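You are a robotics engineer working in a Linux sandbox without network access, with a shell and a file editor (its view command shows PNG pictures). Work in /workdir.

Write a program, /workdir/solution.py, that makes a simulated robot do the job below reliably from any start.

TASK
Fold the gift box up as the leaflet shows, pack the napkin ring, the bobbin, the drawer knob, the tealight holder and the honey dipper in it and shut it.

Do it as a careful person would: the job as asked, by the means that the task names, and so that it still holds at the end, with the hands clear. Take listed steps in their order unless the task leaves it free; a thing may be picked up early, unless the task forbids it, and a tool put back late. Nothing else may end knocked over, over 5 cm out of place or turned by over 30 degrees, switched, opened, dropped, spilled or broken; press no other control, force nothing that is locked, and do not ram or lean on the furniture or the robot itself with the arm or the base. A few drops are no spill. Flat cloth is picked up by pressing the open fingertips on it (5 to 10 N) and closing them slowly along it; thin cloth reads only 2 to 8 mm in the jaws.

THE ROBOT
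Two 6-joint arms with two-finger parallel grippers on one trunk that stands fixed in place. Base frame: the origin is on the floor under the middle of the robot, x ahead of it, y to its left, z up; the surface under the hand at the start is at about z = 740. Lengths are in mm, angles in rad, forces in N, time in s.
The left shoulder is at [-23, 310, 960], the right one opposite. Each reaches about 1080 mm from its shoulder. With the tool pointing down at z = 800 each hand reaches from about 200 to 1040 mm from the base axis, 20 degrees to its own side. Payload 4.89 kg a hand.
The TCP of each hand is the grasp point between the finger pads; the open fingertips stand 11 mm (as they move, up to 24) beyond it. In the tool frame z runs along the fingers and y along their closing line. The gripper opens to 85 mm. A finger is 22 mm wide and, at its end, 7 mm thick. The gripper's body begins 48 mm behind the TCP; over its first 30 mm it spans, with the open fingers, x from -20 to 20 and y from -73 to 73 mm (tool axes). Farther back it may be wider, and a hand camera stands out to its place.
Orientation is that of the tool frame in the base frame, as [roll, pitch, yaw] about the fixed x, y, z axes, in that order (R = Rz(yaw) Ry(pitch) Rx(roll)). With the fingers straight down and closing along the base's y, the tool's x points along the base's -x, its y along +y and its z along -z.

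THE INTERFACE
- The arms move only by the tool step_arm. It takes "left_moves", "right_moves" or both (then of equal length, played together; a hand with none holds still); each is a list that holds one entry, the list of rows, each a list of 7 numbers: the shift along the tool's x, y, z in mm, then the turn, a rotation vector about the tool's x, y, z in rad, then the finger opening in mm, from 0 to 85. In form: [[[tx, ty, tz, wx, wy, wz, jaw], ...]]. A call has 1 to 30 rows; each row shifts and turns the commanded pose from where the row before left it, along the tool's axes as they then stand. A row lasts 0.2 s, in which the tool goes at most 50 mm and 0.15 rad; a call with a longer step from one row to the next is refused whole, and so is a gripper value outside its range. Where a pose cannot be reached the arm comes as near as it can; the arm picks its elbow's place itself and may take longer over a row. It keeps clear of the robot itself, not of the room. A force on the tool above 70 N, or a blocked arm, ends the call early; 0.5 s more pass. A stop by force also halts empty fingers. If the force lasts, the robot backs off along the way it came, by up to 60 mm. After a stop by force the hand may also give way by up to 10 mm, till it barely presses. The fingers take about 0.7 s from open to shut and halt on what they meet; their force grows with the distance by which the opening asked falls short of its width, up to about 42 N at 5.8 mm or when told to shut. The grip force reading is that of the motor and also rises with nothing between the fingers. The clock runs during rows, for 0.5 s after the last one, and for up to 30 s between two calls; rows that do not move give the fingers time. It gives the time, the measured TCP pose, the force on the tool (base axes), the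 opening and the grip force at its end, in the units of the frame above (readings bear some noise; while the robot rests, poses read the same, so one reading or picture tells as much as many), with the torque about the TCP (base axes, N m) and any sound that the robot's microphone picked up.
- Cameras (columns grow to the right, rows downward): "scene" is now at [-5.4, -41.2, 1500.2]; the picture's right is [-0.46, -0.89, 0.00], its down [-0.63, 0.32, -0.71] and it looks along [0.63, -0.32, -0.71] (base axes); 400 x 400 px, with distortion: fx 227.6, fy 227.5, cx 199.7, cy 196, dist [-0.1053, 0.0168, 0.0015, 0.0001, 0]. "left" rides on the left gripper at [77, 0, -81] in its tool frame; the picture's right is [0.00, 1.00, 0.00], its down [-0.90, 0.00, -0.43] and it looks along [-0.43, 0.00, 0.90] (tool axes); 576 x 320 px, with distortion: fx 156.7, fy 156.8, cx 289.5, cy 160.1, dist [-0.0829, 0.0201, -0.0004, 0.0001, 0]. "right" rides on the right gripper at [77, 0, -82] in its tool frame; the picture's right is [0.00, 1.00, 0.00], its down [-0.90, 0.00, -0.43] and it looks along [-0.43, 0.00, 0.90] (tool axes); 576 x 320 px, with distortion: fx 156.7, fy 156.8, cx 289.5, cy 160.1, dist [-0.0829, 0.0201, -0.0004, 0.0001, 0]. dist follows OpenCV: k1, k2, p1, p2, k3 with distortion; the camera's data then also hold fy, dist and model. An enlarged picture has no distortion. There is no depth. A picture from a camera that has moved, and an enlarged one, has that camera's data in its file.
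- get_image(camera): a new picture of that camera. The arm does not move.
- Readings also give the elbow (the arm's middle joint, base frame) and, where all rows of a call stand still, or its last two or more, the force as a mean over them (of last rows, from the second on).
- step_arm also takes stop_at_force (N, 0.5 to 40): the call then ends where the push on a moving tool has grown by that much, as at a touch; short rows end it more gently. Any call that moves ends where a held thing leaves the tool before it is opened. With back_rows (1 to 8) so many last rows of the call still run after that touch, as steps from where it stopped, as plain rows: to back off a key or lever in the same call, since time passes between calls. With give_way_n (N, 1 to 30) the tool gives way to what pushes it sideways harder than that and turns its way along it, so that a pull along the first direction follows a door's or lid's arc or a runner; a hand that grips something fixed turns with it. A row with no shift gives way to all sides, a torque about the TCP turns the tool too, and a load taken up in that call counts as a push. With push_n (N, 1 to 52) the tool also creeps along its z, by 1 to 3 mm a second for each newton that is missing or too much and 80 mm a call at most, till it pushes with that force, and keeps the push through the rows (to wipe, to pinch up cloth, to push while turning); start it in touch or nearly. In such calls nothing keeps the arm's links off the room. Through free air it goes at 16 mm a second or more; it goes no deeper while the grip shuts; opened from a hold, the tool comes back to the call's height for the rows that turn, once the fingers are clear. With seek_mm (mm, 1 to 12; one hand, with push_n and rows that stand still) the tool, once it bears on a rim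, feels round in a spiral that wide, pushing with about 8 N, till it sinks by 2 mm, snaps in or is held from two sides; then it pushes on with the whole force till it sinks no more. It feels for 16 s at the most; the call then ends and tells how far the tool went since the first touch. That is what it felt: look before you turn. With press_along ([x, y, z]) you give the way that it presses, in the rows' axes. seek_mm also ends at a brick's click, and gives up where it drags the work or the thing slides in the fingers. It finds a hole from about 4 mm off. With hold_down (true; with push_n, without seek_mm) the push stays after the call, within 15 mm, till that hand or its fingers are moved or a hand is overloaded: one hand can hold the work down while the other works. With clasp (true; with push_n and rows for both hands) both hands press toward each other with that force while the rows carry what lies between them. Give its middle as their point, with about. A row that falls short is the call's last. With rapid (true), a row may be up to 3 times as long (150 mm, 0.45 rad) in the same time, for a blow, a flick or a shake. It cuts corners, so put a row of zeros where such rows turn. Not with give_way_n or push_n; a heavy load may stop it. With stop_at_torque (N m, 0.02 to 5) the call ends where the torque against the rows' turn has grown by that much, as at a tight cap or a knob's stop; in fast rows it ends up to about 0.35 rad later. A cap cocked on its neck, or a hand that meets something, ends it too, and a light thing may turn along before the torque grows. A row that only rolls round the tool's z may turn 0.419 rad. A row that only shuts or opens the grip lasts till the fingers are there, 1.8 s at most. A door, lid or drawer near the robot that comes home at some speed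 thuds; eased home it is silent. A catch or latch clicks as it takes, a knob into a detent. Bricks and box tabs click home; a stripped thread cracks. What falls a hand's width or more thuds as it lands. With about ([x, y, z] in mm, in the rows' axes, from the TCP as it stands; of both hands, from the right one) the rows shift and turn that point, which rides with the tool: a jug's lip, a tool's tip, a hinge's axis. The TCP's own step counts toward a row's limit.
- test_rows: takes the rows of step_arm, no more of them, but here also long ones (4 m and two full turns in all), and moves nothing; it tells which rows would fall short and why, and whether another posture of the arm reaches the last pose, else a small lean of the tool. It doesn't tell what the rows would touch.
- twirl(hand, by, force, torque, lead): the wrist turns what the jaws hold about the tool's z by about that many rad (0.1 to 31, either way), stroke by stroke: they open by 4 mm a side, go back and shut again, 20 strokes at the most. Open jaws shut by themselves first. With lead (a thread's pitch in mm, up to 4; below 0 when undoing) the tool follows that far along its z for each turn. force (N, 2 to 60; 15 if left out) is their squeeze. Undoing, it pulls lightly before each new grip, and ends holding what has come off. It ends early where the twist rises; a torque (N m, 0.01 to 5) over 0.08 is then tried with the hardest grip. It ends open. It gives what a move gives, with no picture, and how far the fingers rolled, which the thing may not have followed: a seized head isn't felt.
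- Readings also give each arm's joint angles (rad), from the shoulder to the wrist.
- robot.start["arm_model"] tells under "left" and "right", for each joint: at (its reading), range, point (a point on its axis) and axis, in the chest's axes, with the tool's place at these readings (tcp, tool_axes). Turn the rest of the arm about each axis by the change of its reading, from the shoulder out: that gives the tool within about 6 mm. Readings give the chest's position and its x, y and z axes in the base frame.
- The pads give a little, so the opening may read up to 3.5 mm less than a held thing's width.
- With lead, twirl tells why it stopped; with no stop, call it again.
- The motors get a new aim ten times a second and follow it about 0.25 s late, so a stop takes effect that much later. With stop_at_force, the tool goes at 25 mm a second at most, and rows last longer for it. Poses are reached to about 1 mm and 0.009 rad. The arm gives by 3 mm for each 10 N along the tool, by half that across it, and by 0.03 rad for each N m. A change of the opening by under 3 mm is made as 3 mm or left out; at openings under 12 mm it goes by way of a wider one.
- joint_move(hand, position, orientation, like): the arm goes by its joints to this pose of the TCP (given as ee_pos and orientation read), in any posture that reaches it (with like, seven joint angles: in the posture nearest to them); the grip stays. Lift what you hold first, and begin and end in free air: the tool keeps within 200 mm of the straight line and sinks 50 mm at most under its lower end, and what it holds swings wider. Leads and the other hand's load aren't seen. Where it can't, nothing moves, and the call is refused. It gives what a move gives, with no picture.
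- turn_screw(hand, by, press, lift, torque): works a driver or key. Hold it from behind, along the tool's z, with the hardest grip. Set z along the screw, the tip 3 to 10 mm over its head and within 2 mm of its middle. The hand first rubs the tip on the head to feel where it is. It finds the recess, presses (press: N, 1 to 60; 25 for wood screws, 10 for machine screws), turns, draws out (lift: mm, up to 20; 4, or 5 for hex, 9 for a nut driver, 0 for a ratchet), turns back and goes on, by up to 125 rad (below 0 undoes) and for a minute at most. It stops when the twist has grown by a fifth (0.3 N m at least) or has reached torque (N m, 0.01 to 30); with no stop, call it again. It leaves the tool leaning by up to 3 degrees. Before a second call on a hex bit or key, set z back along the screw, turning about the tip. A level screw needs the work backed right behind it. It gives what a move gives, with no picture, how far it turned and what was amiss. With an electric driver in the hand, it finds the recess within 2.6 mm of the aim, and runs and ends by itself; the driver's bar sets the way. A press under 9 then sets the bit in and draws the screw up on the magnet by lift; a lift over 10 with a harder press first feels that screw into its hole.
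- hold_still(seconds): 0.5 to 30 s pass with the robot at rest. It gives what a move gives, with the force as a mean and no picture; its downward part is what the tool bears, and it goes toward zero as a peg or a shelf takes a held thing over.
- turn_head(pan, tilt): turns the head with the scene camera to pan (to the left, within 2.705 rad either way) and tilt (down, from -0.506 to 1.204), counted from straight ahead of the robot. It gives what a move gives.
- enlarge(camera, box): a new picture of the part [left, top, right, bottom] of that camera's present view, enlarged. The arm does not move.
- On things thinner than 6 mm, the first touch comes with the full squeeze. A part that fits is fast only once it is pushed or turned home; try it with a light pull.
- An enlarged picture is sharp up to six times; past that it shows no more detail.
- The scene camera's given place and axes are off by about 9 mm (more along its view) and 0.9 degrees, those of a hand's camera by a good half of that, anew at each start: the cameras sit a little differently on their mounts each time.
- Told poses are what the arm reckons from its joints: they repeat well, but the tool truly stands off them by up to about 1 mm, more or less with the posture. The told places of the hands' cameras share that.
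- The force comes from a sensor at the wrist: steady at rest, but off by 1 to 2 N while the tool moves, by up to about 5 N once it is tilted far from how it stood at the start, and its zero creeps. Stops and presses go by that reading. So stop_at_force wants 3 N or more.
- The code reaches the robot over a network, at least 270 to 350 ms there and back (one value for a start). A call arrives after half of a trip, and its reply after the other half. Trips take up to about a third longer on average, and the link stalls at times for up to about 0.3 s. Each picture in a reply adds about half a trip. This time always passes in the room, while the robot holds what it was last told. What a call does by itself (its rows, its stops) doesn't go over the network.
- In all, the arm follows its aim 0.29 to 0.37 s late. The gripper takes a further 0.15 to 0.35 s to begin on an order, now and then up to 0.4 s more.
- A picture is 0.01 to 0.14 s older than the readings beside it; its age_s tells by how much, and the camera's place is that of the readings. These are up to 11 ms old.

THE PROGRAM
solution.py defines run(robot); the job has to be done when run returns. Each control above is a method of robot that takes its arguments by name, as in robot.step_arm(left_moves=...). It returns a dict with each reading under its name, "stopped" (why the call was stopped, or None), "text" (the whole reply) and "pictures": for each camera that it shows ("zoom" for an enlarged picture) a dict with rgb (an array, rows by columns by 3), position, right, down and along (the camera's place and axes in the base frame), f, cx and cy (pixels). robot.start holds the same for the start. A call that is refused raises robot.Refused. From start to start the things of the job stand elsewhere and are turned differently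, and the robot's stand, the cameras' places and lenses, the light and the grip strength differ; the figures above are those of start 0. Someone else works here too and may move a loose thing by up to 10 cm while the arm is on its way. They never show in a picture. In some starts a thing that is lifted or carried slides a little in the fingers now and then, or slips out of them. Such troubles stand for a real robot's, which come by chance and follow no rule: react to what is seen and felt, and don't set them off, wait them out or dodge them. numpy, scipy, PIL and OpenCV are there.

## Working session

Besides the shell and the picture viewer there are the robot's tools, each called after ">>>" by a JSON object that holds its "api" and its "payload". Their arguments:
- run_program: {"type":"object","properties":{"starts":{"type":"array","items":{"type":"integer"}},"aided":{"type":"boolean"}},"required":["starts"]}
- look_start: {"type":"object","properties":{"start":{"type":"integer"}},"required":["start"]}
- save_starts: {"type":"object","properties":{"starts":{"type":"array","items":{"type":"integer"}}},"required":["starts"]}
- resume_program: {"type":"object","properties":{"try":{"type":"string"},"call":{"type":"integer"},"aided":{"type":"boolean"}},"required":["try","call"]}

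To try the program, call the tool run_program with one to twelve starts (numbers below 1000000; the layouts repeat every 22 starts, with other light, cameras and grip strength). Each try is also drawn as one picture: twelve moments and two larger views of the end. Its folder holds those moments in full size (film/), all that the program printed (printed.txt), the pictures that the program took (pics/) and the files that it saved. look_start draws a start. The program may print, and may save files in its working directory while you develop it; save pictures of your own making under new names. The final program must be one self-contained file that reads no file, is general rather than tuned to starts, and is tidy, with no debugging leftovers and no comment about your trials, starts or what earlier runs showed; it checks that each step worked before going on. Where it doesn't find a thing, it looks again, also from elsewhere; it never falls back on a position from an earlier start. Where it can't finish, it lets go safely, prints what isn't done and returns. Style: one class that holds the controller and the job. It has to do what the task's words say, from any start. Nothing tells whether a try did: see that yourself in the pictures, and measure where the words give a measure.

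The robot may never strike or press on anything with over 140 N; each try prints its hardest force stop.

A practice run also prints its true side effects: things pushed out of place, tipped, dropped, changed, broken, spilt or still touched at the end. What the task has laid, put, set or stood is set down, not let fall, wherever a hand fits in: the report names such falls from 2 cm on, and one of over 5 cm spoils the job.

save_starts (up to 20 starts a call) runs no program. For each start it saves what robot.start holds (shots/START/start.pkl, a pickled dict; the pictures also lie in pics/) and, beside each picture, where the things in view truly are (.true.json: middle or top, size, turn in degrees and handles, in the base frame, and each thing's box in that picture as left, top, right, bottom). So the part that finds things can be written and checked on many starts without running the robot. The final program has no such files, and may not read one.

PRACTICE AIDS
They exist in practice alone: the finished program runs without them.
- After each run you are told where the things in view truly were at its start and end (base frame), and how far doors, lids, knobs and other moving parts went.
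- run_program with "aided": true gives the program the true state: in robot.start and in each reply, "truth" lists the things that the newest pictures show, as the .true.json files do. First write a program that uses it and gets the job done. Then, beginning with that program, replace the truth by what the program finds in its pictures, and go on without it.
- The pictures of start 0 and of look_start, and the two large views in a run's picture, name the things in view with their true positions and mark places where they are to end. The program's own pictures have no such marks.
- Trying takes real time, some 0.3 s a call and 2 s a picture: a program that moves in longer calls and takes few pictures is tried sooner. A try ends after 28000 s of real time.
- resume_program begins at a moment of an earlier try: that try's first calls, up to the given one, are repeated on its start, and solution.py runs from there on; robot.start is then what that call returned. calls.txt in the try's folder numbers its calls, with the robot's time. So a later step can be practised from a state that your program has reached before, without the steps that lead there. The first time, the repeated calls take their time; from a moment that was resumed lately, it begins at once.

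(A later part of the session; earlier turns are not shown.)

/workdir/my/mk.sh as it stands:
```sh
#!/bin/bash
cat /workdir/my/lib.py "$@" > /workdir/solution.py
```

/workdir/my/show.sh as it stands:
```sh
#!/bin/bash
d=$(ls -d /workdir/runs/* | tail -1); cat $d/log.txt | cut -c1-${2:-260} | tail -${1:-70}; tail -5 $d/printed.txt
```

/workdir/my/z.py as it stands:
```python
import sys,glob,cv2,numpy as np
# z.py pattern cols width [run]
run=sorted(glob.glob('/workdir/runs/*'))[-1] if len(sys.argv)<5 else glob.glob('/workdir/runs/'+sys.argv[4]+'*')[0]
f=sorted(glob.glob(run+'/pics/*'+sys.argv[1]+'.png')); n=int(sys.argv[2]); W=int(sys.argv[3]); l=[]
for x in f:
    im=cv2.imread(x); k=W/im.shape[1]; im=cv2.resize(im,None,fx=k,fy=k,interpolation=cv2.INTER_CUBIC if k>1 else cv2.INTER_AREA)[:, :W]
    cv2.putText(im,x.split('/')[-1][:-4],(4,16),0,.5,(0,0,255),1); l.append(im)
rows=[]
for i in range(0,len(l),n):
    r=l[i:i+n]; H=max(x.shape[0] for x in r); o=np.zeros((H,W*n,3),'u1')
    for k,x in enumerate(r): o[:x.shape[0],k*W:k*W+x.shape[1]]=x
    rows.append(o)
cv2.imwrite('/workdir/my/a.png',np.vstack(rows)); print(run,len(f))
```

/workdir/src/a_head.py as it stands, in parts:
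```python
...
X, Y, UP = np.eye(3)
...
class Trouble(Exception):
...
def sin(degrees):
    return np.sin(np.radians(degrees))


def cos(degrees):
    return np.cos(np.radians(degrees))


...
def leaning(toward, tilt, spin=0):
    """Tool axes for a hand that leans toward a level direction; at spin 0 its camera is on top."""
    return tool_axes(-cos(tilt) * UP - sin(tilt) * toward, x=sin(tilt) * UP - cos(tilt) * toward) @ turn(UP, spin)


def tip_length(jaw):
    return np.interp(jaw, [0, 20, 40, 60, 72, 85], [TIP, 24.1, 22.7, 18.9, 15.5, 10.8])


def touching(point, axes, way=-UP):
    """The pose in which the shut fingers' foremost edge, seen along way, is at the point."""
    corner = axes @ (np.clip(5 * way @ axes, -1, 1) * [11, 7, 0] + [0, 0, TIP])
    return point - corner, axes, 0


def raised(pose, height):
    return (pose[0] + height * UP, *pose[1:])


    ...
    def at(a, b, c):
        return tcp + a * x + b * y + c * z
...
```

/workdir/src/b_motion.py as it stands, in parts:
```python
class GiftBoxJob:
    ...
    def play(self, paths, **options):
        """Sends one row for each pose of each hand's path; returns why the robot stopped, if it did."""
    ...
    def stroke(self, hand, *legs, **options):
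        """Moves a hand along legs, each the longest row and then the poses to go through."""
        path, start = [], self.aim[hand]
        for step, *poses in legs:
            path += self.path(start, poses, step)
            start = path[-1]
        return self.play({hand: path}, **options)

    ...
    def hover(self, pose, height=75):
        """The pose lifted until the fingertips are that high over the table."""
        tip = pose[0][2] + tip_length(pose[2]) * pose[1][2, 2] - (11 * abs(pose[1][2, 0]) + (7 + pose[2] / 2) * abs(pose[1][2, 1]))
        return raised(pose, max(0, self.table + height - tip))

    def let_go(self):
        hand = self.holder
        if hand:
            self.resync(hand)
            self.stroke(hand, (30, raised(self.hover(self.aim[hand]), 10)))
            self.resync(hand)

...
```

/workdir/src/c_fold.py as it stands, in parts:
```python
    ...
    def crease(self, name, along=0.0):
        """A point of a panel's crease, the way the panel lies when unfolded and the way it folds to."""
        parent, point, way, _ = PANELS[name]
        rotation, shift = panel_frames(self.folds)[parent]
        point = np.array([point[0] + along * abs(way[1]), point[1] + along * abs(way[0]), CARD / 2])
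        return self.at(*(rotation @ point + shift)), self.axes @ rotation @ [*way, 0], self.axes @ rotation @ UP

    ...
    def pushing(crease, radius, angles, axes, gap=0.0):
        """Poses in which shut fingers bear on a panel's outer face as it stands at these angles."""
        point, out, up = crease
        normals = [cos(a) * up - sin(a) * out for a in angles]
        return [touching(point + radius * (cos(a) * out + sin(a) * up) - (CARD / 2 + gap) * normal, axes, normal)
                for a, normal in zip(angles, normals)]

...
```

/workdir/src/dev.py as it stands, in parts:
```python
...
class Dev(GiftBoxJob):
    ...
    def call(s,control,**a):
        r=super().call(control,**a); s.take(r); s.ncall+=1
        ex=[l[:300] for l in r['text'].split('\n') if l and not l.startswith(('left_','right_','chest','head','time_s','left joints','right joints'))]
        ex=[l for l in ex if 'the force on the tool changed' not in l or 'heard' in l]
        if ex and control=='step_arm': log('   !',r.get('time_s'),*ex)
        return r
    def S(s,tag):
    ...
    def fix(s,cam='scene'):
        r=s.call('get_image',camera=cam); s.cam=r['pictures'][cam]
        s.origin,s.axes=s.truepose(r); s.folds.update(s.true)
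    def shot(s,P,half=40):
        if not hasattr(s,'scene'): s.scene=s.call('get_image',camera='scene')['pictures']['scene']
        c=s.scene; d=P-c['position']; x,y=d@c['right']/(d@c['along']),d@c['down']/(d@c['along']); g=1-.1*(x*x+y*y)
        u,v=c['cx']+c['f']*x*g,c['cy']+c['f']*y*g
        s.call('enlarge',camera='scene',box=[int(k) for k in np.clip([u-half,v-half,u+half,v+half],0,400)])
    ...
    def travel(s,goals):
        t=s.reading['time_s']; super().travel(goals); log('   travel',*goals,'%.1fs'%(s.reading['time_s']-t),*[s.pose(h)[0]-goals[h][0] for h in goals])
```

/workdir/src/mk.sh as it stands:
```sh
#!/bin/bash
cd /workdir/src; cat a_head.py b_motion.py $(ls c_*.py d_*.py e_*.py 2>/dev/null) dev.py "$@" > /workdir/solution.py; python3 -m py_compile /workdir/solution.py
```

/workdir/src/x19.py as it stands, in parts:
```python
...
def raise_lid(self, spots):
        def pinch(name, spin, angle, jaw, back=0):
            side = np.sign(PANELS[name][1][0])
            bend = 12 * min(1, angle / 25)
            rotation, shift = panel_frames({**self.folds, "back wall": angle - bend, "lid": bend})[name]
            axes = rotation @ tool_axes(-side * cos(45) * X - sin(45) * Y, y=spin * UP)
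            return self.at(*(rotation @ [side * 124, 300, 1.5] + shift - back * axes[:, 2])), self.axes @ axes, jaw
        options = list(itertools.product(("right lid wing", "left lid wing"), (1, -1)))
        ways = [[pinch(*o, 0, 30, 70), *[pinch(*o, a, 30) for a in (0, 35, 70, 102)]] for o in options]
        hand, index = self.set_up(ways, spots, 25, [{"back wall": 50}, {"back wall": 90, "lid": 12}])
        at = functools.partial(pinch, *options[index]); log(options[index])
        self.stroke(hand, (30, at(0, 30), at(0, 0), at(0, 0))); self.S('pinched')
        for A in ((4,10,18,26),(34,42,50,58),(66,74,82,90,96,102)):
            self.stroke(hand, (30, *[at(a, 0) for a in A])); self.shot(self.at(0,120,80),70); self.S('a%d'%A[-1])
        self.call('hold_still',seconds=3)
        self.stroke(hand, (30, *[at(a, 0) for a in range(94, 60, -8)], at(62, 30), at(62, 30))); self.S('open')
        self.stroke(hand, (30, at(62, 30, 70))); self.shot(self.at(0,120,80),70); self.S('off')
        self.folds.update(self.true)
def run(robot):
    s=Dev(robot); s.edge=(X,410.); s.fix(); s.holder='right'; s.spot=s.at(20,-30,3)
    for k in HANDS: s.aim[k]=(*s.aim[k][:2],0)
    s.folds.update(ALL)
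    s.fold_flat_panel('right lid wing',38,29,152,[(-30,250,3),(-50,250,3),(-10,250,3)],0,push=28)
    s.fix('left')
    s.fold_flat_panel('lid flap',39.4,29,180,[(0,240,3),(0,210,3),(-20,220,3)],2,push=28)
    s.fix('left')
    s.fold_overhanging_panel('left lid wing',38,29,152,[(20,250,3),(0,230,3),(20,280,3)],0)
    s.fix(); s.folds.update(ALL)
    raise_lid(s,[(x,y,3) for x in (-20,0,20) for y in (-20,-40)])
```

```bash
cd /workdir/src; tail -2 ../runs/056_start15/calls.txt; cat > x20.py <<'EOF'
def behind(self, angle, axes, overlap=28):
        point, out, _ = self.crease("back wall")
        way = lambda a: cos(a) * out + sin(a) * UP
        edge = point + 47.9 * way(min(angle, 90)) + 193 * way(angle) + 1.5 * way(angle - 90)
        return touching(edge - overlap * way(max(angle, 45)), axes, way(max(angle, 45) + 90))
ALL={'right side':90,'left side':90,'right front ear':90,'left front ear':90,'right back ear':90,'front wall':90,'wall top':90,'inner wall':90,'right lid wing':72,'left lid wing':75,'lid flap':99,'back wall':33}
def run(robot):
    s=Dev(robot); s.edge=(X,410.); s.fix(); s.holder='right'; hand='left'; other='right'
    s.aim['right']=(*s.aim['right'][:2],0); s.aim['left']=(*s.aim['left'][:2],0)
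    s.folds.update(ALL); out=s.axes@Y; ax=leaning(out,45,0)
    s.let_go()
    stop=touching(s.at(0,-105,40),leaning(-out,30,0),out)
    st=behind(s,22,ax); st0=(st[0]+60*out,ax,0)
    s.travel({other:s.hover(stop,90),hand:s.hover(st0,160)}); s.stroke(other,(30,stop)); s.S('stop')
    s.stroke(hand,(25,st0,st,*[behind(s,a,ax) for a in range(30,106,9)])); s.shot(s.at(0,80,80),60); s.S('a105')
    for a,o in ((108,110),(110,150),(117,145),(125,140),(135,130),(148,125),(158,120),(165,116),(172,114),(180,112)):
        st=s.stroke(hand,(12,behind(s,a,ax,o)),stop_at_force=30); s.shot(s.at(0,0,50),50); s.S('a%d'%a)
        if st: break
    s.stroke(hand,(10,raised(s.aim[hand],50))); s.shot(s.at(0,0,50),50); s.S('off')
EOF
./mk.sh x20.py
```

```text
178 436.1 s step_arm
179 436.5 s enlarge
```

>>> {"api": "resume_program", "payload": {"try": "056_start15", "call": 179, "aided": true}}

```text
start 15: the program ran to its end; ended at 474 s after 22 calls; force stops 0; side effects: gift box front is still touched; gift box lid is still touched; picture: runs/057_start15/film.png
truly, at the start (base frame, mm): gift box middle [572.0, -210.0, 741.0], turned 2.0 degrees; napkin ring middle [588.0, -507.0, 751.0], turned -19.0 degrees; gift box inside top [572.0, -208.0, 743.0], turned 2.0 degrees; bobbin middle [582.0, -606.0, 752.0], turned -6.0 degrees; drawer knob middle [480.0, -468.0, 752.0], turned -158.0 degrees; tealight holder middle [787.0, -406.0, 751.0], turned -83.0 degrees; honey dipper middle [879.0, -550.0, 751.0], turned -16.0 degrees; gift box left front ear middle [457.0, -342.0, 741.0], turned to -0.0 degrees (shut 90.0, open 0.0); gift box back wall middle [567.0, -84.0, 741.0], turned to -0.0 degrees (shut 90.0, open 0.0); gift box lid middle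 [563.0, 36.0, 741.0], turned to 0.0 degrees (shut 90.0, open 0.0); gift box inner wall middle [579.0, -390.0, 741.0], turned to 0.0 degrees (shut 90.0, open 0.0); gift box left lid wing middle [452.0, 35.0, 741.0], turned to 0.0 degrees (shut 90.0, open 0.0); gift box left back ear middle [447.0, -90.0, 741.0], turned to 0.0 degrees (shut 90.0, open 0.0); gift box right lid wing middle [673.0, 44.0, 741.0], turned to 0.0 degrees (shut 90.0, open 0.0); gift box right back ear middle [688.0, -80.0, 741.0], turned to 0.0 degrees (shut 90.0, open 0.0); gift box wall top middle [578.0, -363.0, 741.0], turned to 0.0 degrees (shut 90.0, open 0.0)
truly, at the end (base frame, mm): gift box middle [521.0, -89.0, 741.0], turned -4.0 degrees; napkin ring middle [588.0, -507.0, 751.0], turned -19.0 degrees; gift box inside top [521.0, -87.0, 743.0], turned -4.0 degrees; drawer knob middle [480.0, -468.0, 752.0], turned -158.0 degrees; tealight holder middle [787.0, -406.0, 751.0], turned -83.0 degrees; gift box wall top middle [514.0, -187.0, 789.0], turned to 93.2 degrees (shut 90.0, open 0.0); gift box lid middle [525.0, -28.0, 876.0], turned to 30.1 degrees (shut 90.0, open 0.0); gift box front wall middle [514.0, -190.0, 766.0], turned to 89.4 degrees (shut 90.0, open 0.0); gift box inner wall middle [514.0, -183.0, 766.0], turned to 85.9 degrees (shut 90.0, open 0.0); gift box lid flap middle [521.0, -88.0, 950.0], turned to 99.0 degrees (shut 90.0, open 0.0); gift box right lid wing middle [622.0, -52.0, 870.0], turned to 69.6 degrees (shut 90.0, open 0.0); gift box left lid wing middle [427.0, -40.0, 870.0], turned to 74.5 degrees (shut 90.0, open 0.0); gift box back wall middle [528.0, 14.0, 766.0], turned to 86.9 degrees (shut 90.0, open 0.0); gift box right back ear middle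 [597.0, 5.0, 766.0], turned to 90.4 degrees (shut 90.0, open 0.0); gift box right side middle [617.0, -95.0, 766.0], turned to 89.6 degrees (shut 90.0, open 0.0); gift box left side middle [424.0, -82.0, 766.0], turned to 89.5 degrees (shut 90.0, open 0.0)
truly, parts that move: gift box left front ear turns from 90 (shut) to 0 (open) degrees: -0 at the start, -0 to -0 on the way, -0 at the end; gift box back wall turns from 90 (shut) to 0 (open) degrees: -0 at the start, -0.1 to 91.3 on the way, 86.9 at the end; gift box lid turns from 90 (shut) to 0 (open) degrees: 0 at the start, 0 to 41.1 on the way, 30.1 at the end; gift box inner wall turns from 90 (shut) to 0 (open) degrees: 0 at the start, 0 to 85.9 on the way, 85.9 at the end; gift box left lid wing turns from 90 (shut) to 0 (open) degrees: 0 at the start, 0 to 145.5 on the way, 74.5 at the end; gift box left back ear turns from 90 (shut) to 0 (open) degrees: 0 at the start, -48.8 to 0 on the way, -44.1 at the end; gift box right lid wing turns from 90 (shut) to 0 (open) degrees: 0 at the start, 0 to 140.4 on the way, 69.6 at the end; gift box right back ear turns from 90 (shut) to 0 (open) degrees: 0 at the start, 0 to 90.4 on the way, 90.4 at the end
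```

```bash
cd /workdir; my/show.sh 50 250; python3 my/z.py zoom 4 375
```

```text
   travel right left 7.1s [ 0.4 -0.3 -0.4] [ 0.5 -0.9 -0.2]
stop     #5 447.5 L [  0.5 389.7 184.4] F [ 1.3  1.2 -0.7] j0/21 R [   1.  -126.6   54.4] F [0.5 0.8 1. ] j0/19 box [-0.3 -0.4] -3.0 0 IW=86 RS=90 WT=94 FW=89 LS=91 RBE=90 BW=33 LW=75 LBE=-44 flap=99 lid=1 RW=72 tab [7.5 0.2]
a105     #8 453.7 L [ -0.3  92.4 220.4] F [ 1.7  2.4 -0.5] j0/17 R [   0.8 -126.8   54.7] F [0.8 0.7 1.4] j0/19 box [-0.2 -1.4] -3.0 0 IW=86 RS=90 WT=94 FW=89 LS=91 RBE=90 BW=89 LW=75 LBE=-45 flap=99 lid=13 RW=72 tab [7.5 0.2]
a108     #10 459.1 L [ -0.7 102.1 138.2] F [1.4 2.  0.7] j0/16 R [   0.8 -126.8   54.7] F [0.6 0.4 1. ] j0/16 box [-0.2 -1.4] -3.0 0 IW=86 RS=90 WT=94 FW=89 LS=91 RBE=90 BW=89 LW=75 LBE=-48 flap=99 lid=18 RW=72 tab [7.5 0.2]
a110     #12 462.2 L [ -0.5 113.2  99.5] F [-0.   3.7  2.1] j0/16 R [   0.8 -127.    54.7] F [ 0.4 -0.2  1.1] j0/16 box [-0.1 -2.4] -3.0 0 IW=86 RS=90 WT=94 FW=90 LS=91 RBE=90 BW=89 LW=75 LBE=-48 flap=99 lid=18 RW=72 tab [7.5 0.2]
a117     #14 464.0 L [ -0.1 106.6 102.3] F [ 0.8  6.3 -0.6] j0/16 R [   0.9 -127.3   54.6] F [ 0.6 -2.1  0.7] j0/16 box [-0.1 -2.4] -4.0 1 IW=86 RS=90 WT=94 FW=90 LS=91 RBE=90 BW=89 LW=75 LBE=-49 flap=99 lid=23 RW=72 tab [7.4 0. ]
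a125     #16 465.9 L [ -0.7  96.9 103.3] F [ 1.6  5.9 -0.1] j0/16 R [   0.4 -127.4   54.6] F [ 1.2 -2.8  0.8] j0/17 box [-1.2 -1.4] -3.0 3 IW=86 RS=90 WT=94 FW=90 LS=90 RBE=90 BW=90 LW=75 LBE=-49 flap=99 lid=35 RW=72 tab [7.4 0. ]
a135     #18 468.3 L [ -0.3  76.3 112.6] F [0.5 8.3 1.7] j0/16 R [   0.3 -128.1   54.8] F [ 0.3 -5.1  0.7] j0/16 box [-0.1 -3.3] -4.0 2 IW=86 RS=90 WT=93 FW=90 LS=90 RBE=90 BW=91 LW=75 LBE=-46 flap=99 lid=41 RW=72 tab [7.4 0.1]
a148     #20 471.0 L [  1.   65.2 116.5] F [0.8 1.6 0.3] j0/18 R [   0.4 -134.8   55. ] F [ 0.4 -0.6 -0.1] j0/19 box [  0.3 -10.3] -4.0 0 IW=86 RS=90 WT=93 FW=90 LS=90 RBE=90 BW=91 LW=74 LBE=-44 flap=99 lid=40 RW=70 tab [7.5 0.2]
off      #22 473.5 L [  1.5  65.1 166.4] F [1.6 1.4 0.1] j0/21 R [   0.5 -134.8   54.9] F [ 0.5  0.5 -0.1] j0/19 box [  0.3 -10.3] -4.0 0 IW=86 RS=90 WT=93 FW=89 LS=90 RBE=90 BW=87 LW=74 LBE=-44 flap=99 lid=30 RW=70 tab [7.5 0.2]
/workdir/runs/057_start15 9
```

View /workdir/my/a.png

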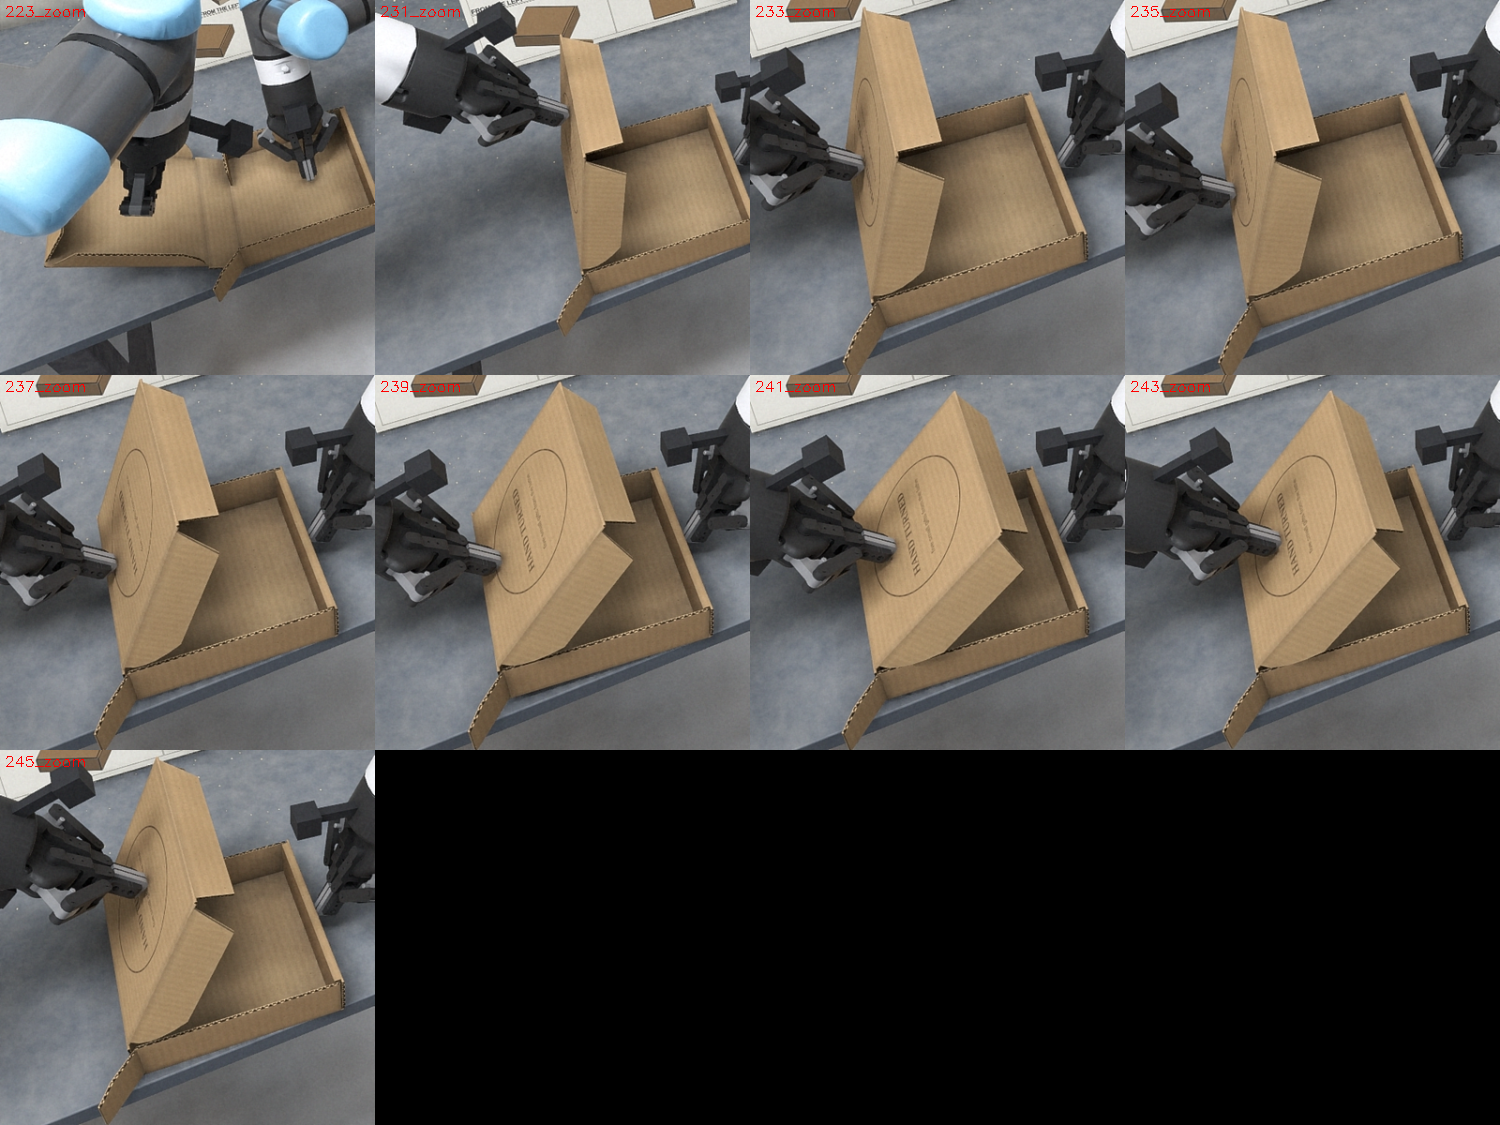

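```bash
cd /workdir/src; grep -n " 33[0-9]\.[0-9] s" ../runs/055_start15/calls.txt; python3 - <<'EOF'
s=open('x19.py').read()
s=s.replace("38,29,152,[(-30,250,3),(-50,250,3),(-10,250,3)],0","38,29,180,[(-30,250,3),(-50,250,3),(-10,250,3)],1").replace("39.4,29,180,[(0,240,3),(0,210,3),(-20,220,3)],2","39.4,29,135,[(0,240,3),(0,210,3),(-20,220,3)],0").replace("38,29,152,[(20,250,3),(0,230,3),(20,280,3)],0","38,29,180,[(20,250,3),(0,230,3),(20,280,3)],1")
s=s.replace("s.spot=s.at(20,-30,3)","s.spot=s.at(20,-30,3); s.S('go')")
s=s.replace("range(94, 60, -8)], at(62, 30), at(62, 30))","range(94, 45, -8)], at(46, 30), at(46, 30))").replace("at(62, 30, 70)","at(46, 30, 70)")
open('x21.py','w').write(s)
EOF
./mk.sh x21.py
```

```text
128:128 333.2 s step_arm
129:129 337.0 s step_arm
130:130 337.4 s get_image
131:131 339.7 s step_arm
```

>>> {"api": "resume_program", "payload": {"try": "055_start15", "call": 129, "aided": true}}

```text
start 15: the program ran to its end; ended at 447 s after 53 calls; force stops 0; side effects: gift box is still touched; picture: runs/058_start15/film.png
truly, at the start (base frame, mm): gift box middle [572.0, -210.0, 741.0], turned 2.0 degrees; napkin ring middle [588.0, -507.0, 751.0], turned -19.0 degrees; gift box inside top [572.0, -208.0, 743.0], turned 2.0 degrees; bobbin middle [582.0, -606.0, 752.0], turned -6.0 degrees; drawer knob middle [480.0, -468.0, 752.0], turned -158.0 degrees; tealight holder middle [787.0, -406.0, 751.0], turned -83.0 degrees; honey dipper middle [879.0, -550.0, 751.0], turned -16.0 degrees; gift box left front ear middle [457.0, -342.0, 741.0], turned to -0.0 degrees (shut 90.0, open 0.0); gift box back wall middle [567.0, -84.0, 741.0], turned to -0.0 degrees (shut 90.0, open 0.0); gift box lid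 middle [563.0, 36.0, 741.0], turned to 0.0 degrees (shut 90.0, open 0.0); gift box inner wall middle [579.0, -390.0, 741.0], turned to 0.0 degrees (shut 90.0, open 0.0); gift box left lid wing middle [452.0, 35.0, 741.0], turned to 0.0 degrees (shut 90.0, open 0.0); gift box left back ear middle [447.0, -90.0, 741.0], turned to 0.0 degrees (shut 90.0, open 0.0); gift box right lid wing middle [673.0, 44.0, 741.0], turned to 0.0 degrees (shut 90.0, open 0.0); gift box right back ear middle [688.0, -80.0, 741.0], turned to 0.0 degrees (shut 90.0, open 0.0); gift box wall top middle [578.0, -363.0, 741.0], turned to 0.0 degrees (shut 90.0, open 0.0)
truly, at the end (base frame, mm): gift box middle [521.0, -74.0, 741.0], turned -5.0 degrees; gift box inside top [521.0, -72.0, 743.0], turned -5.0 degrees; tealight holder middle [787.0, -406.0, 751.0], turned -83.0 degrees; gift box inner wall middle [513.0, -168.0, 765.0], turned to 85.6 degrees (shut 90.0, open 0.0); gift box right side middle [617.0, -82.0, 766.0], turned to 89.6 degrees (shut 90.0, open 0.0); gift box front wall middle [513.0, -176.0, 766.0], turned to 89.4 degrees (shut 90.0, open 0.0); gift box wall top middle [513.0, -172.0, 789.0], turned to 93.5 degrees (shut 90.0, open 0.0); gift box left side middle [425.0, -66.0, 766.0], turned to 91.4 degrees (shut 90.0, open 0.0); gift box right back ear middle [598.0, 18.0, 766.0], turned to 90.3 degrees (shut 90.0, open 0.0); gift box right lid wing middle [628.0, 131.0, 840.0], turned to 96.6 degrees (shut 90.0, open 0.0); gift box lid flap middle [545.0, 224.0, 896.0], turned to 62.6 degrees (shut 90.0, open 0.0); gift box back wall middle [531.0, 47.0, 755.0], turned to 34.7 degrees (shut 90.0, open 0.0); gift box left back ear middle [460.0, 30.0, 765.0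], turned to 88.9 degrees (shut 90.0, open 0.0); gift box lid middle [539.0, 147.0, 823.0], turned to -0.8 degrees (shut 90.0, open 0.0); gift box left lid wing middle [448.0, 146.0, 840.0], turned to 94.5 degrees (shut 90.0, open 0.0); vane middle [607.0, 483.0, 768.0], turned -90.0 degrees
truly, parts that move: gift box left front ear turns from 90 (shut) to 0 (open) degrees: -0 at the start, -0 to -0 on the way, -0 at the end; gift box back wall turns from 90 (shut) to 0 (open) degrees: -0 at the start, -0.1 to 90.5 on the way, 34.7 at the end; gift box lid turns from 90 (shut) to 0 (open) degrees: 0 at the start, -0.8 to 11.2 on the way, -0.8 at the end; gift box inner wall turns from 90 (shut) to 0 (open) degrees: 0 at the start, 0 to 85.6 on the way, 85.6 at the end; gift box left lid wing turns from 90 (shut) to 0 (open) degrees: 0 at the start, 0 to 169.7 on the way, 94.5 at the end; gift box left back ear turns from 90 (shut) to 0 (open) degrees: 0 at the start, -43.8 to 170.2 on the way, 88.9 at the end; gift box right lid wing turns from 90 (shut) to 0 (open) degrees: 0 at the start, 0 to 172 on the way, 96.6 at the end; gift box right back ear turns from 90 (shut) to 0 (open) degrees: 0 at the start, 0 to 90.4 on the way, 90.3 at the end
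```

```bash
cd /workdir; my/show.sh 50 250 | grep -E "top|back|a102|off|pinched|plan"; tail -1 runs/058*/calls.txt
```

```text
plan left 1 spot [-50. 250.   3.] az 160 tilt 45 room 24 cpu 0.70
top      #13 365.1 L [ 67.6 249.6  31. ] F [7.2 0.1 8.1] j0/16 hold48 box [-1.   1.8] -3.0 0 IW=86 WT=94 FW=89 LBE=89 RS=90 LS=91 RW=172 tab [7.5 0.2]
back     #15 369.8 L [111.9 249.8 114.4] F [ 0.9  0.9 -0.1] j0/19 hold48 box [-1.   1.8] -3.0 0 IW=86 WT=94 FW=89 LBE=89 RS=90 LS=91 RW=97 tab [7.5 0.2]
plan left 0 spot [-20. 220.   3.] az 180 tilt 35 room 30 cpu 0.58
top      #27 395.0 L [ -0.4 335.8  48.4] F [-0.5  2.8  3.2] j0/16 hold48 box [-0.  -0.6] -3.0 0 IW=86 WT=94 FW=89 LBE=89 RS=90 LS=91 RW=97 flap=129 RBE=90 tab [7.5 0.2]
back     #28 397.2 L [ -0.9 363.2 114.5] F [ 1.4  0.2 -0.4] j0/19 hold48 box [-0.  -0.6] -3.0 0 IW=86 WT=94 FW=89 LBE=89 RS=90 LS=91 RW=97 flap=66 RBE=90 tab [7.5 0.2]
plan right 2 spot [ 20. 280.   3.] az 80 tilt 25 room 33 cpu 0.79
top      #34 412.4 hold26 R [-72.8 250.7  29.5] F [-1.7  2.6  4.1] j0/19 box [ 5.  -0.1] -3.0 0 IW=86 WT=94 FW=89 LBE=89 RS=90 LS=91 LW=169 RW=97 flap=66 RBE=90 tab [7.5 0.2]
back     #36 416.9 hold25 R [-119.   250.1  115.2] F [ 1.1  2.5 -1.2] j0/19 box [ 5.  -0.1] -3.0 0 IW=86 WT=94 FW=89 LBE=89 RS=90 LS=91 LW=95 RW=97 flap=66 RBE=90 tab [7.5 0.2]
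plan left 0 spot [ 20. -20.   3.] az 160 tilt 25 room 28 cpu 1.30
pinched  #42 430.0 L [ 87.8 300.   33.4] F [ 0.2  1.1 -1.1] j3/21 hold26 box [0.1 0.8] -3.0 0 IW=86 WT=94 FW=89 LBE=89 RS=90 LS=91 LW=95 RW=97 flap=66 RBE=90 tab [7.5 0.2]
a102     #49 437.4 L [ 92.3  46.2 193.8] F [ 3.8 19.  12.9] j3/22 hold24 box [0.  2.8] -7.0 0 IW=86 WT=94 FW=89 LBE=90 RS=90 LS=91 BW=90 LW=94 lid=4 RW=94 flap=63 RBE=90 tab [7.5 0.2]
off      #53 446.4 L [ 82.2 221.9 228.9] F [ 0.2  0.8 -0.1] j30/0 hold24 box [-2.   3.7] -5.0 0 IW=86 WT=94 FW=89 LBE=89 RS=90 LS=91 BW=35 LW=94 RW=97 flap=63 RBE=90 tab [7.5 0.2]
182 446.8 s enlarge
```

```bash
cd /workdir/src; cat > x22.py <<'EOF'
ALL={'right side':90,'left side':90,'right front ear':90,'left front ear':90,'right back ear':90,'left back ear':90,'front wall':90,'wall top':90,'inner wall':90,'right lid wing':96,'left lid wing':95,'lid flap':63,'back wall':34,'lid':0}
def run(robot):
    s=Dev(robot); s.edge=(X,410.); s.fix(); s.holder='right'; hand='left'; other='right'
    s.aim['right']=(*s.aim['right'][:2],0)
    s.folds.update(ALL); out=s.axes@Y
    way = lambda a: cos(a) * out + sin(a) * UP
    def behind(angle, radius, spin=90):
        tilt=np.interp(angle,[60,130],[45,30]); axes=leaning(out,tilt,spin)
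        across=way(180-tilt); steep=max(angle,45)
        point=s.at(0,101.7,1.5)+47.9*way(min(angle,90))+193*way(angle)-(193-radius)*way(steep)+1.5*way(angle-90)
        thick=7*np.clip(0.5+3*(across@way(steep+90)),0,1)
        return point-(40+thick)*across-tip_length(80)*axes[:,2],axes,80
    s.let_go()
    fax=leaning(-out,30,0)
    stop=touching(s.at(0,-104,40),fax,out)
    st=behind(24,165); st0=(st[0]+60*out,*st[1:])
    s.travel({other:s.hover(stop,90),hand:raised(st0,90)}); s.stroke(other,(30,stop)); s.S('stop')
    s.stroke(hand,(25,st0,st,*[behind(a,165) for a in range(33,106,9)])); s.shot(s.at(0,80,80),60); s.S('a105')
    for A in (((108,65),),((117,65),(126,65),(135,66)),((145,67),(155,68),(162,69))):
        st=s.stroke(hand,(14,*[behind(a,o) for a,o in A])); s.shot(s.at(0,0,50),50); s.S('a%d'%A[-1][0])
    def flap(lid,angle):
        s.folds.update({'back wall':90,'lid':lid}); return s.pushing(s.crease('lid flap'),26,[angle],fax)[0]
    p=flap(72,35); s.stroke(other,(20,(stop[0]-25*out,fax,0),(p[0]-15*out-10*UP,fax,0),p)); s.shot(s.at(0,-50,50),40); s.S('front')
    for A in ((50,65),(80,92),(104,)):
        s.stroke(other,(6,*[flap(72,a) for a in A])); s.shot(s.at(0,-50,50),40); s.S('f%d'%A[-1])
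    for L in ((74,76,78),(79,80,81)):
        s.play({hand:[behind(90+l,69) for l in L],other:[flap(l,104) for l in L]}); s.shot(s.at(0,-50,50),40); s.S('l%d'%L[-1])
    p=s.aim[other][0]; s.stroke(other,(8,(p-22*out,fax,0))); s.shot(s.at(0,-50,50),40); s.S('out')
    s.stroke(other,(25,touching(s.at(0,-110,105),fax),touching(s.at(0,-75,100),fax)),(8,touching(s.at(0,-75,50),fax))); s.shot(s.at(0,-50,50),40); s.S('home')
    s.stroke(hand,(10,raised(s.aim[hand],50)));s.stroke(other,(10,raised(s.aim[other],50))); s.shot(s.at(0,0,50),50); s.S('off')
    s.call('hold_still',seconds=20); s.shot(s.at(0,0,50),50); s.S('wait')
EOF
./mk.sh x22.py
```

```text
(no output)
```

>>> {"api": "resume_program", "payload": {"try": "058_start15", "call": 182, "aided": true}}

```text
start 15: the program ran to its end; ended at 520 s after 37 calls; force stops 0; side effects: gift box back is still touched; gift box lid is still touched; gift box flap is still touched; picture: runs/059_start15/film.png
truly, at the start (base frame, mm): gift box middle [572.0, -210.0, 741.0], turned 2.0 degrees; napkin ring middle [588.0, -507.0, 751.0], turned -19.0 degrees; gift box inside top [572.0, -208.0, 743.0], turned 2.0 degrees; bobbin middle [582.0, -606.0, 752.0], turned -6.0 degrees; drawer knob middle [480.0, -468.0, 752.0], turned -158.0 degrees; tealight holder middle [787.0, -406.0, 751.0], turned -83.0 degrees; honey dipper middle [879.0, -550.0, 751.0], turned -16.0 degrees; gift box left front ear middle [457.0, -342.0, 741.0], turned to -0.0 degrees (shut 90.0, open 0.0); gift box back wall middle [567.0, -84.0, 741.0], turned to -0.0 degrees (shut 90.0, open 0.0); gift box lid middle [563.0, 36.0, 741.0], turned to 0.0 degrees (shut 90.0, open 0.0); gift box inner wall middle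 [579.0, -390.0, 741.0], turned to 0.0 degrees (shut 90.0, open 0.0); gift box left lid wing middle [452.0, 35.0, 741.0], turned to 0.0 degrees (shut 90.0, open 0.0); gift box left back ear middle [447.0, -90.0, 741.0], turned to 0.0 degrees (shut 90.0, open 0.0); gift box right lid wing middle [673.0, 44.0, 741.0], turned to 0.0 degrees (shut 90.0, open 0.0); gift box right back ear middle [688.0, -80.0, 741.0], turned to 0.0 degrees (shut 90.0, open 0.0); gift box wall top middle [578.0, -363.0, 741.0], turned to 0.0 degrees (shut 90.0, open 0.0)
truly, at the end (base frame, mm): gift box middle [522.0, -68.0, 761.0], turned -4.0 degrees; napkin ring middle [588.0, -507.0, 751.0], turned -19.0 degrees; bobbin middle [582.0, -606.0, 752.0], turned -6.0 degrees; drawer knob middle [480.0, -468.0, 752.0], turned -158.0 degrees; tealight holder middle [787.0, -406.0, 751.0], turned -83.0 degrees; gift box lid flap middle [516.0, -144.0, 872.0], turned to 139.5 degrees (shut 90.0, open 0.0); gift box back wall middle [529.0, 30.0, 804.0], turned to 83.5 degrees (shut 90.0, open 0.0); gift box lid middle [522.0, -63.0, 858.0], turned to 67.1 degrees (shut 90.0, open 0.0); gift box wall top middle [515.0, -173.0, 789.0], turned to 93.4 degrees (shut 90.0, open 0.0); gift box left back ear middle [460.0, 29.0, 802.0], turned to 89.3 degrees (shut 90.0, open 0.0); gift box inner wall middle [515.0, -165.0, 767.0], turned to 85.7 degrees (shut 90.0, open 0.0); gift box front wall middle [515.0, -172.0, 765.0], turned to 89.4 degrees (shut 90.0, open 0.0); gift box right lid wing middle [612.0, -79.0, 842.0], turned to 94.8 degrees (shut 90.0, open 0.0); gift box left lid wing middle [431.0, -66.0, 841.0], turned to 93.0 degrees (shut 90.0, open 0.0); gift box right side middle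 [618.0, -79.0, 785.0], turned to 89.6 degrees (shut 90.0, open 0.0); gift box left side middle [426.0, -66.0, 784.0], turned to 91.4 degrees (shut 90.0, open 0.0)
truly, parts that move: gift box left front ear turns from 90 (shut) to 0 (open) degrees: -0 at the start, -0 to -0 on the way, -0 at the end; gift box back wall turns from 90 (shut) to 0 (open) degrees: -0 at the start, -0.1 to 90.5 on the way, 83.5 at the end; gift box lid turns from 90 (shut) to 0 (open) degrees: 0 at the start, -0.8 to 85 on the way, 67.1 at the end; gift box inner wall turns from 90 (shut) to 0 (open) degrees: 0 at the start, 0 to 85.7 on the way, 85.7 at the end; gift box left lid wing turns from 90 (shut) to 0 (open) degrees: 0 at the start, 0 to 169.7 on the way, 93 at the end; gift box left back ear turns from 90 (shut) to 0 (open) degrees: 0 at the start, -43.8 to 170.2 on the way, 89.3 at the end; gift box right lid wing turns from 90 (shut) to 0 (open) degrees: 0 at the start, 0 to 172 on the way, 94.8 at the end; gift box right back ear turns from 90 (shut) to 0 (open) degrees: 0 at the start, 0 to 90.3 on the way, 90.2 at the end
```

```bash
cd /workdir; my/show.sh 50 250; rm runs/059*/pics/2[0-2]*zoom.png; python3 my/z.py zoom 5 300
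```

```text
   travel right left 5.6s [ 0.2 -0.1  0.2] [ 0.8 -0.2 -0.6]
stop     #5 456.2 L [  0.8 405.1 143.2] F [ 0.8  1.1 -0.4] j80/0 R [   0.8 -125.2   55.3] F [1.3 0.8 0.4] j0/19 box [0.1 0. ] -5.0 0 IW=86 RS=90 FW=89 WT=94 LS=91 RBE=90 RW=97 flap=63 BW=35 LBE=89 LW=94 tab [7.5 0.2]
a105     #8 462.1 L [  0.4 106.6 192.7] F [0.4 2.7 0. ] j80/0 R [   0.8 -125.4   55.5] F [1.1 0.2 0.3] j0/19 box [0.1 0. ] -5.0 0 IW=86 RS=90 FW=89 WT=94 LS=91 RBE=90 RW=97 flap=63 BW=90 LBE=90 lid=13 LW=94 tab [7.5 0.2]
a108     #10 465.8 L [ -0.2 129.6  95.5] F [1.7 3.2 1.2] j80/1 R [   0.7 -125.6   55.6] F [ 0.7 -1.3  1. ] j0/16 box [-0.8 -1. ] -5.0 0 IW=86 RS=90 FW=90 WT=94 LS=91 RBE=90 RW=97 flap=63 BW=90 LBE=90 lid=14 LW=94 tab [7.5 0.2]
a135     #12 467.9 L [ -0.1 104.   84.8] F [1.3 2.9 0.9] j80/0 R [   0.7 -125.5   55.6] F [ 1.5 -0.5  0.2] j0/16 box [-0.8 -1. ] -4.0 0 IW=86 RS=90 FW=89 WT=94 LS=91 RBE=90 RW=97 flap=63 BW=90 LBE=90 lid=42 LW=94 tab [7.5 0.2]
a162     #14 470.0 L [-0.2 77.6 63.6] F [1.4 2.8 0.7] j80/0 R [   0.7 -125.6   55.6] F [ 1.2 -0.7  0.8] j0/16 box [-0.8 -1. ] -5.0 0 IW=86 RS=90 FW=89 WT=94 LS=91 RBE=90 RW=97 flap=63 BW=90 LBE=90 lid=70 LW=94 tab [7.5 0.2]
front    #16 473.7 L [ 0.4 77.8 71.3] F [-4.1  4.5 18.9] j85/12 R [   0.3 -110.6  129.1] F [ 1.5 -4.3 -3.7] j0/16 box [ 0.2 -0.9] -5.0 2 IW=86 RS=90 FW=89 WT=94 LS=91 RBE=90 RW=96 flap=73 BW=84 LBE=89 lid=69 LW=94 tab [7.5 0.2]
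   ! 476.3 stopped in row 4 (left hand): the held thing left the tool; the commanded pose is now the measured one
f65      #19 477.8 L [ 0.4 78.3 67.3] F [1.6 2.8 0.7] j81/1 R [  -0.5 -122.1  105.5] F [ 0.7 -0.   0.5] j0/17 box [ 0.2 -1.9] -5.0 0 IW=86 RS=90 FW=89 WT=94 LS=91 RBE=90 RW=96 flap=72 BW=90 LBE=90 lid=66 LW=94 tab [7.5 0.2]
f92      #21 479.9 L [ 0.4 78.5 67.7] F [1.6 3.1 0.8] j81/0 R [  -0.  -111.4   98.5] F [ 0.5 -0.2 -0.5] j0/16 box [ 0.2 -1.9] -5.0 0 IW=86 RS=90 FW=89 WT=94 LS=91 RBE=90 RW=96 flap=88 BW=90 LBE=90 lid=66 LW=94 tab [7.5 0.2]
f104     #23 481.6 L [ 0.6 78.2 68. ] F [1.5 3.2 1.8] j81/1 R [   0.2 -106.2   97.3] F [ 0.4  0.1 -0.3] j0/16 box [ 0.2 -1.9] -5.0 0 IW=86 RS=90 FW=89 WT=94 LS=91 RBE=90 RW=96 flap=96 BW=90 LBE=90 lid=65 LW=94 tab [7.5 0.2]
l78      #25 483.7 L [ 0.7 76.2 61.2] F [1.9 3.  3.8] j81/2 R [  -0.3 -109.4   77.7] F [1.1 0.2 0.2] j0/16 box [ 0.2 -1.9] -5.0 0 IW=86 RS=90 FW=89 WT=94 LS=91 RBE=90 RW=96 flap=95 BW=90 LBE=90 lid=71 LW=94 tab [7.5 0.2]
l81      #27 485.8 L [ 0.9 75.5 59.1] F [2.1 2.1 7.2] j82/4 R [  -0.  -110.2   74.2] F [-1.3 -0.8 18.1] j0/16 box [ 0.2 -1.9] -5.0 0 IW=86 RS=90 FW=89 WT=94 LS=91 RBE=90 RW=96 flap=95 BW=90 LBE=90 lid=72 LW=94 tab [7.4 0.2]
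out      #29 488.0 L [ 0.4 75.1 56.5] F [2.  1.5 0.9] j81/1 R [  -0.3 -131.    67.8] F [0.8 1.8 0.2] j0/19 box [ 0.2 -1.9] -5.0 0 IW=86 RS=90 FW=89 WT=94 LS=91 RBE=90 RW=96 flap=67 BW=90 LBE=90 lid=76 LW=94 tab [7.4 0.2]
home     #31 491.9 L [ 1.2 78.3 57.8] F [0.7 9.4 3.5] j82/5 R [  0.4 -80.5  78. ] F [ 0.7 -9.3  4. ] j0/16 box [1.  1.1] -4.0 6 IW=86 RS=90 FW=89 WT=94 LS=91 RBE=90 RW=95 flap=135 BW=86 LBE=90 lid=85 LW=93 tab [7.4 0.2]
   ! 494.2 stopped in row 3 (left hand): the held thing left the tool; the commanded pose is now the measured one
off      #35 497.8 L [ -0.1  75.3 102.1] F [ 1.3  8.3 -2.8] j81/4 R [  1.  -83.5 129.8] F [ 0.4 -5.1  2. ] j0/16 box [0.6 6.1] -4.0 11 IW=86 RS=90 FW=89 WT=94 LS=91 RBE=90 RW=95 flap=139 BW=84 LBE=89 lid=67 LW=93 tab [7.4 0.2]
wait     #37 519.3 L [ -0.1  75.2 102. ] F [ 1.1  8.1 -3. ] j80/4 R [  1.  -83.4 130. ] F [ 0.2 -4.8  2.3] j0/16 box [0.6 6.1] -4.0 11 IW=86 RS=90 FW=89 WT=93 LS=91 RBE=90 RW=95 flap=140 BW=84 LBE=89 lid=67 LW=93 tab [7.5 0.2]
/workdir/runs/059_start15 14
```

View /workdir/my/a.png

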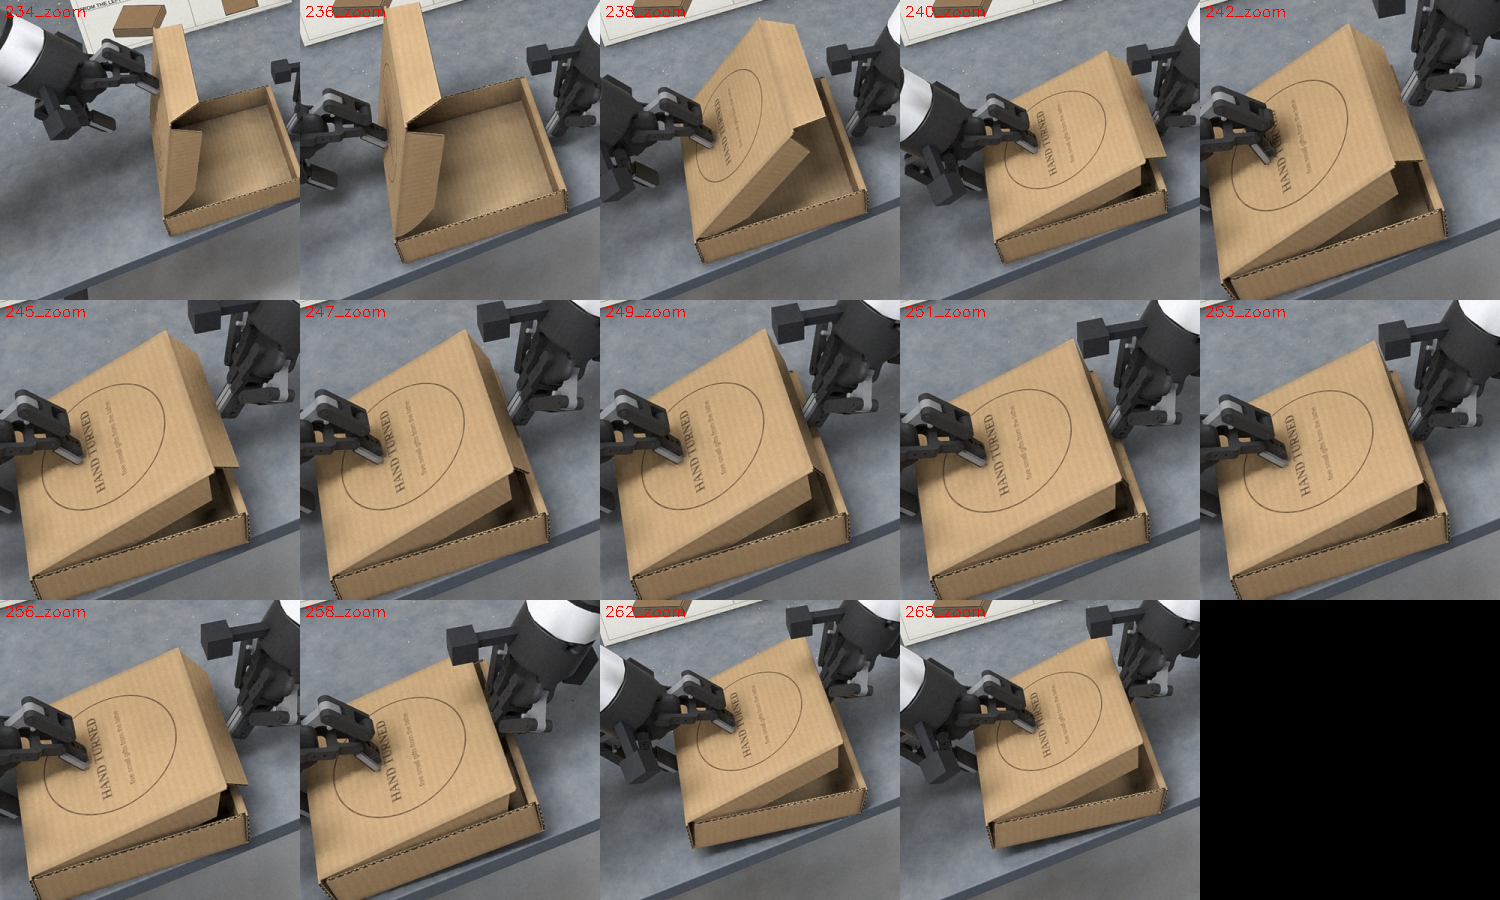

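```bash
cd /workdir/src; python3 - <<'EOF'
s=open('x22.py').read()
a=s.index("    s.let_go()"); b=s.index("    def flap(")
s=s[:a]+"    fax=leaning(-out,30,0); s.holder=None; s.aim['left']=(*s.aim['left'][:2],80); stop=s.aim['right']\n    s.stroke(hand,(6,behind(164,69)))\n"+s[b:]
s=s.replace("'lid flap'),26,","'lid flap'),20,")
s=s.replace("p=flap(72,35); s.stroke(other,(20,(stop[0]-25*out,fax,0),(p[0]-15*out-10*UP,fax,0),p))","p=flap(72,50); s.stroke(other,(20,(stop[0]-35*out,fax,0),(p[0]-40*out+5*UP,fax,0),p))")
s=s.replace("((50,65),(80,92),(104,))","((65,80),(92,100),(108,))").replace("behind(90+l,69)","behind(92+l,69)").replace("flap(l,104)","flap(l,108)")
s=s.replace("touching(s.at(0,-110,105),fax),touching(s.at(0,-75,100),fax)),(8,touching(s.at(0,-75,50),fax))","touching(s.at(0,-130,105),fax),touching(s.at(0,-75,105),fax)),(8,touching(s.at(0,-75,46),fax))")
open('x23.py','w').write(s)
EOF
./mk.sh x23.py
```

```text
(no output)
```

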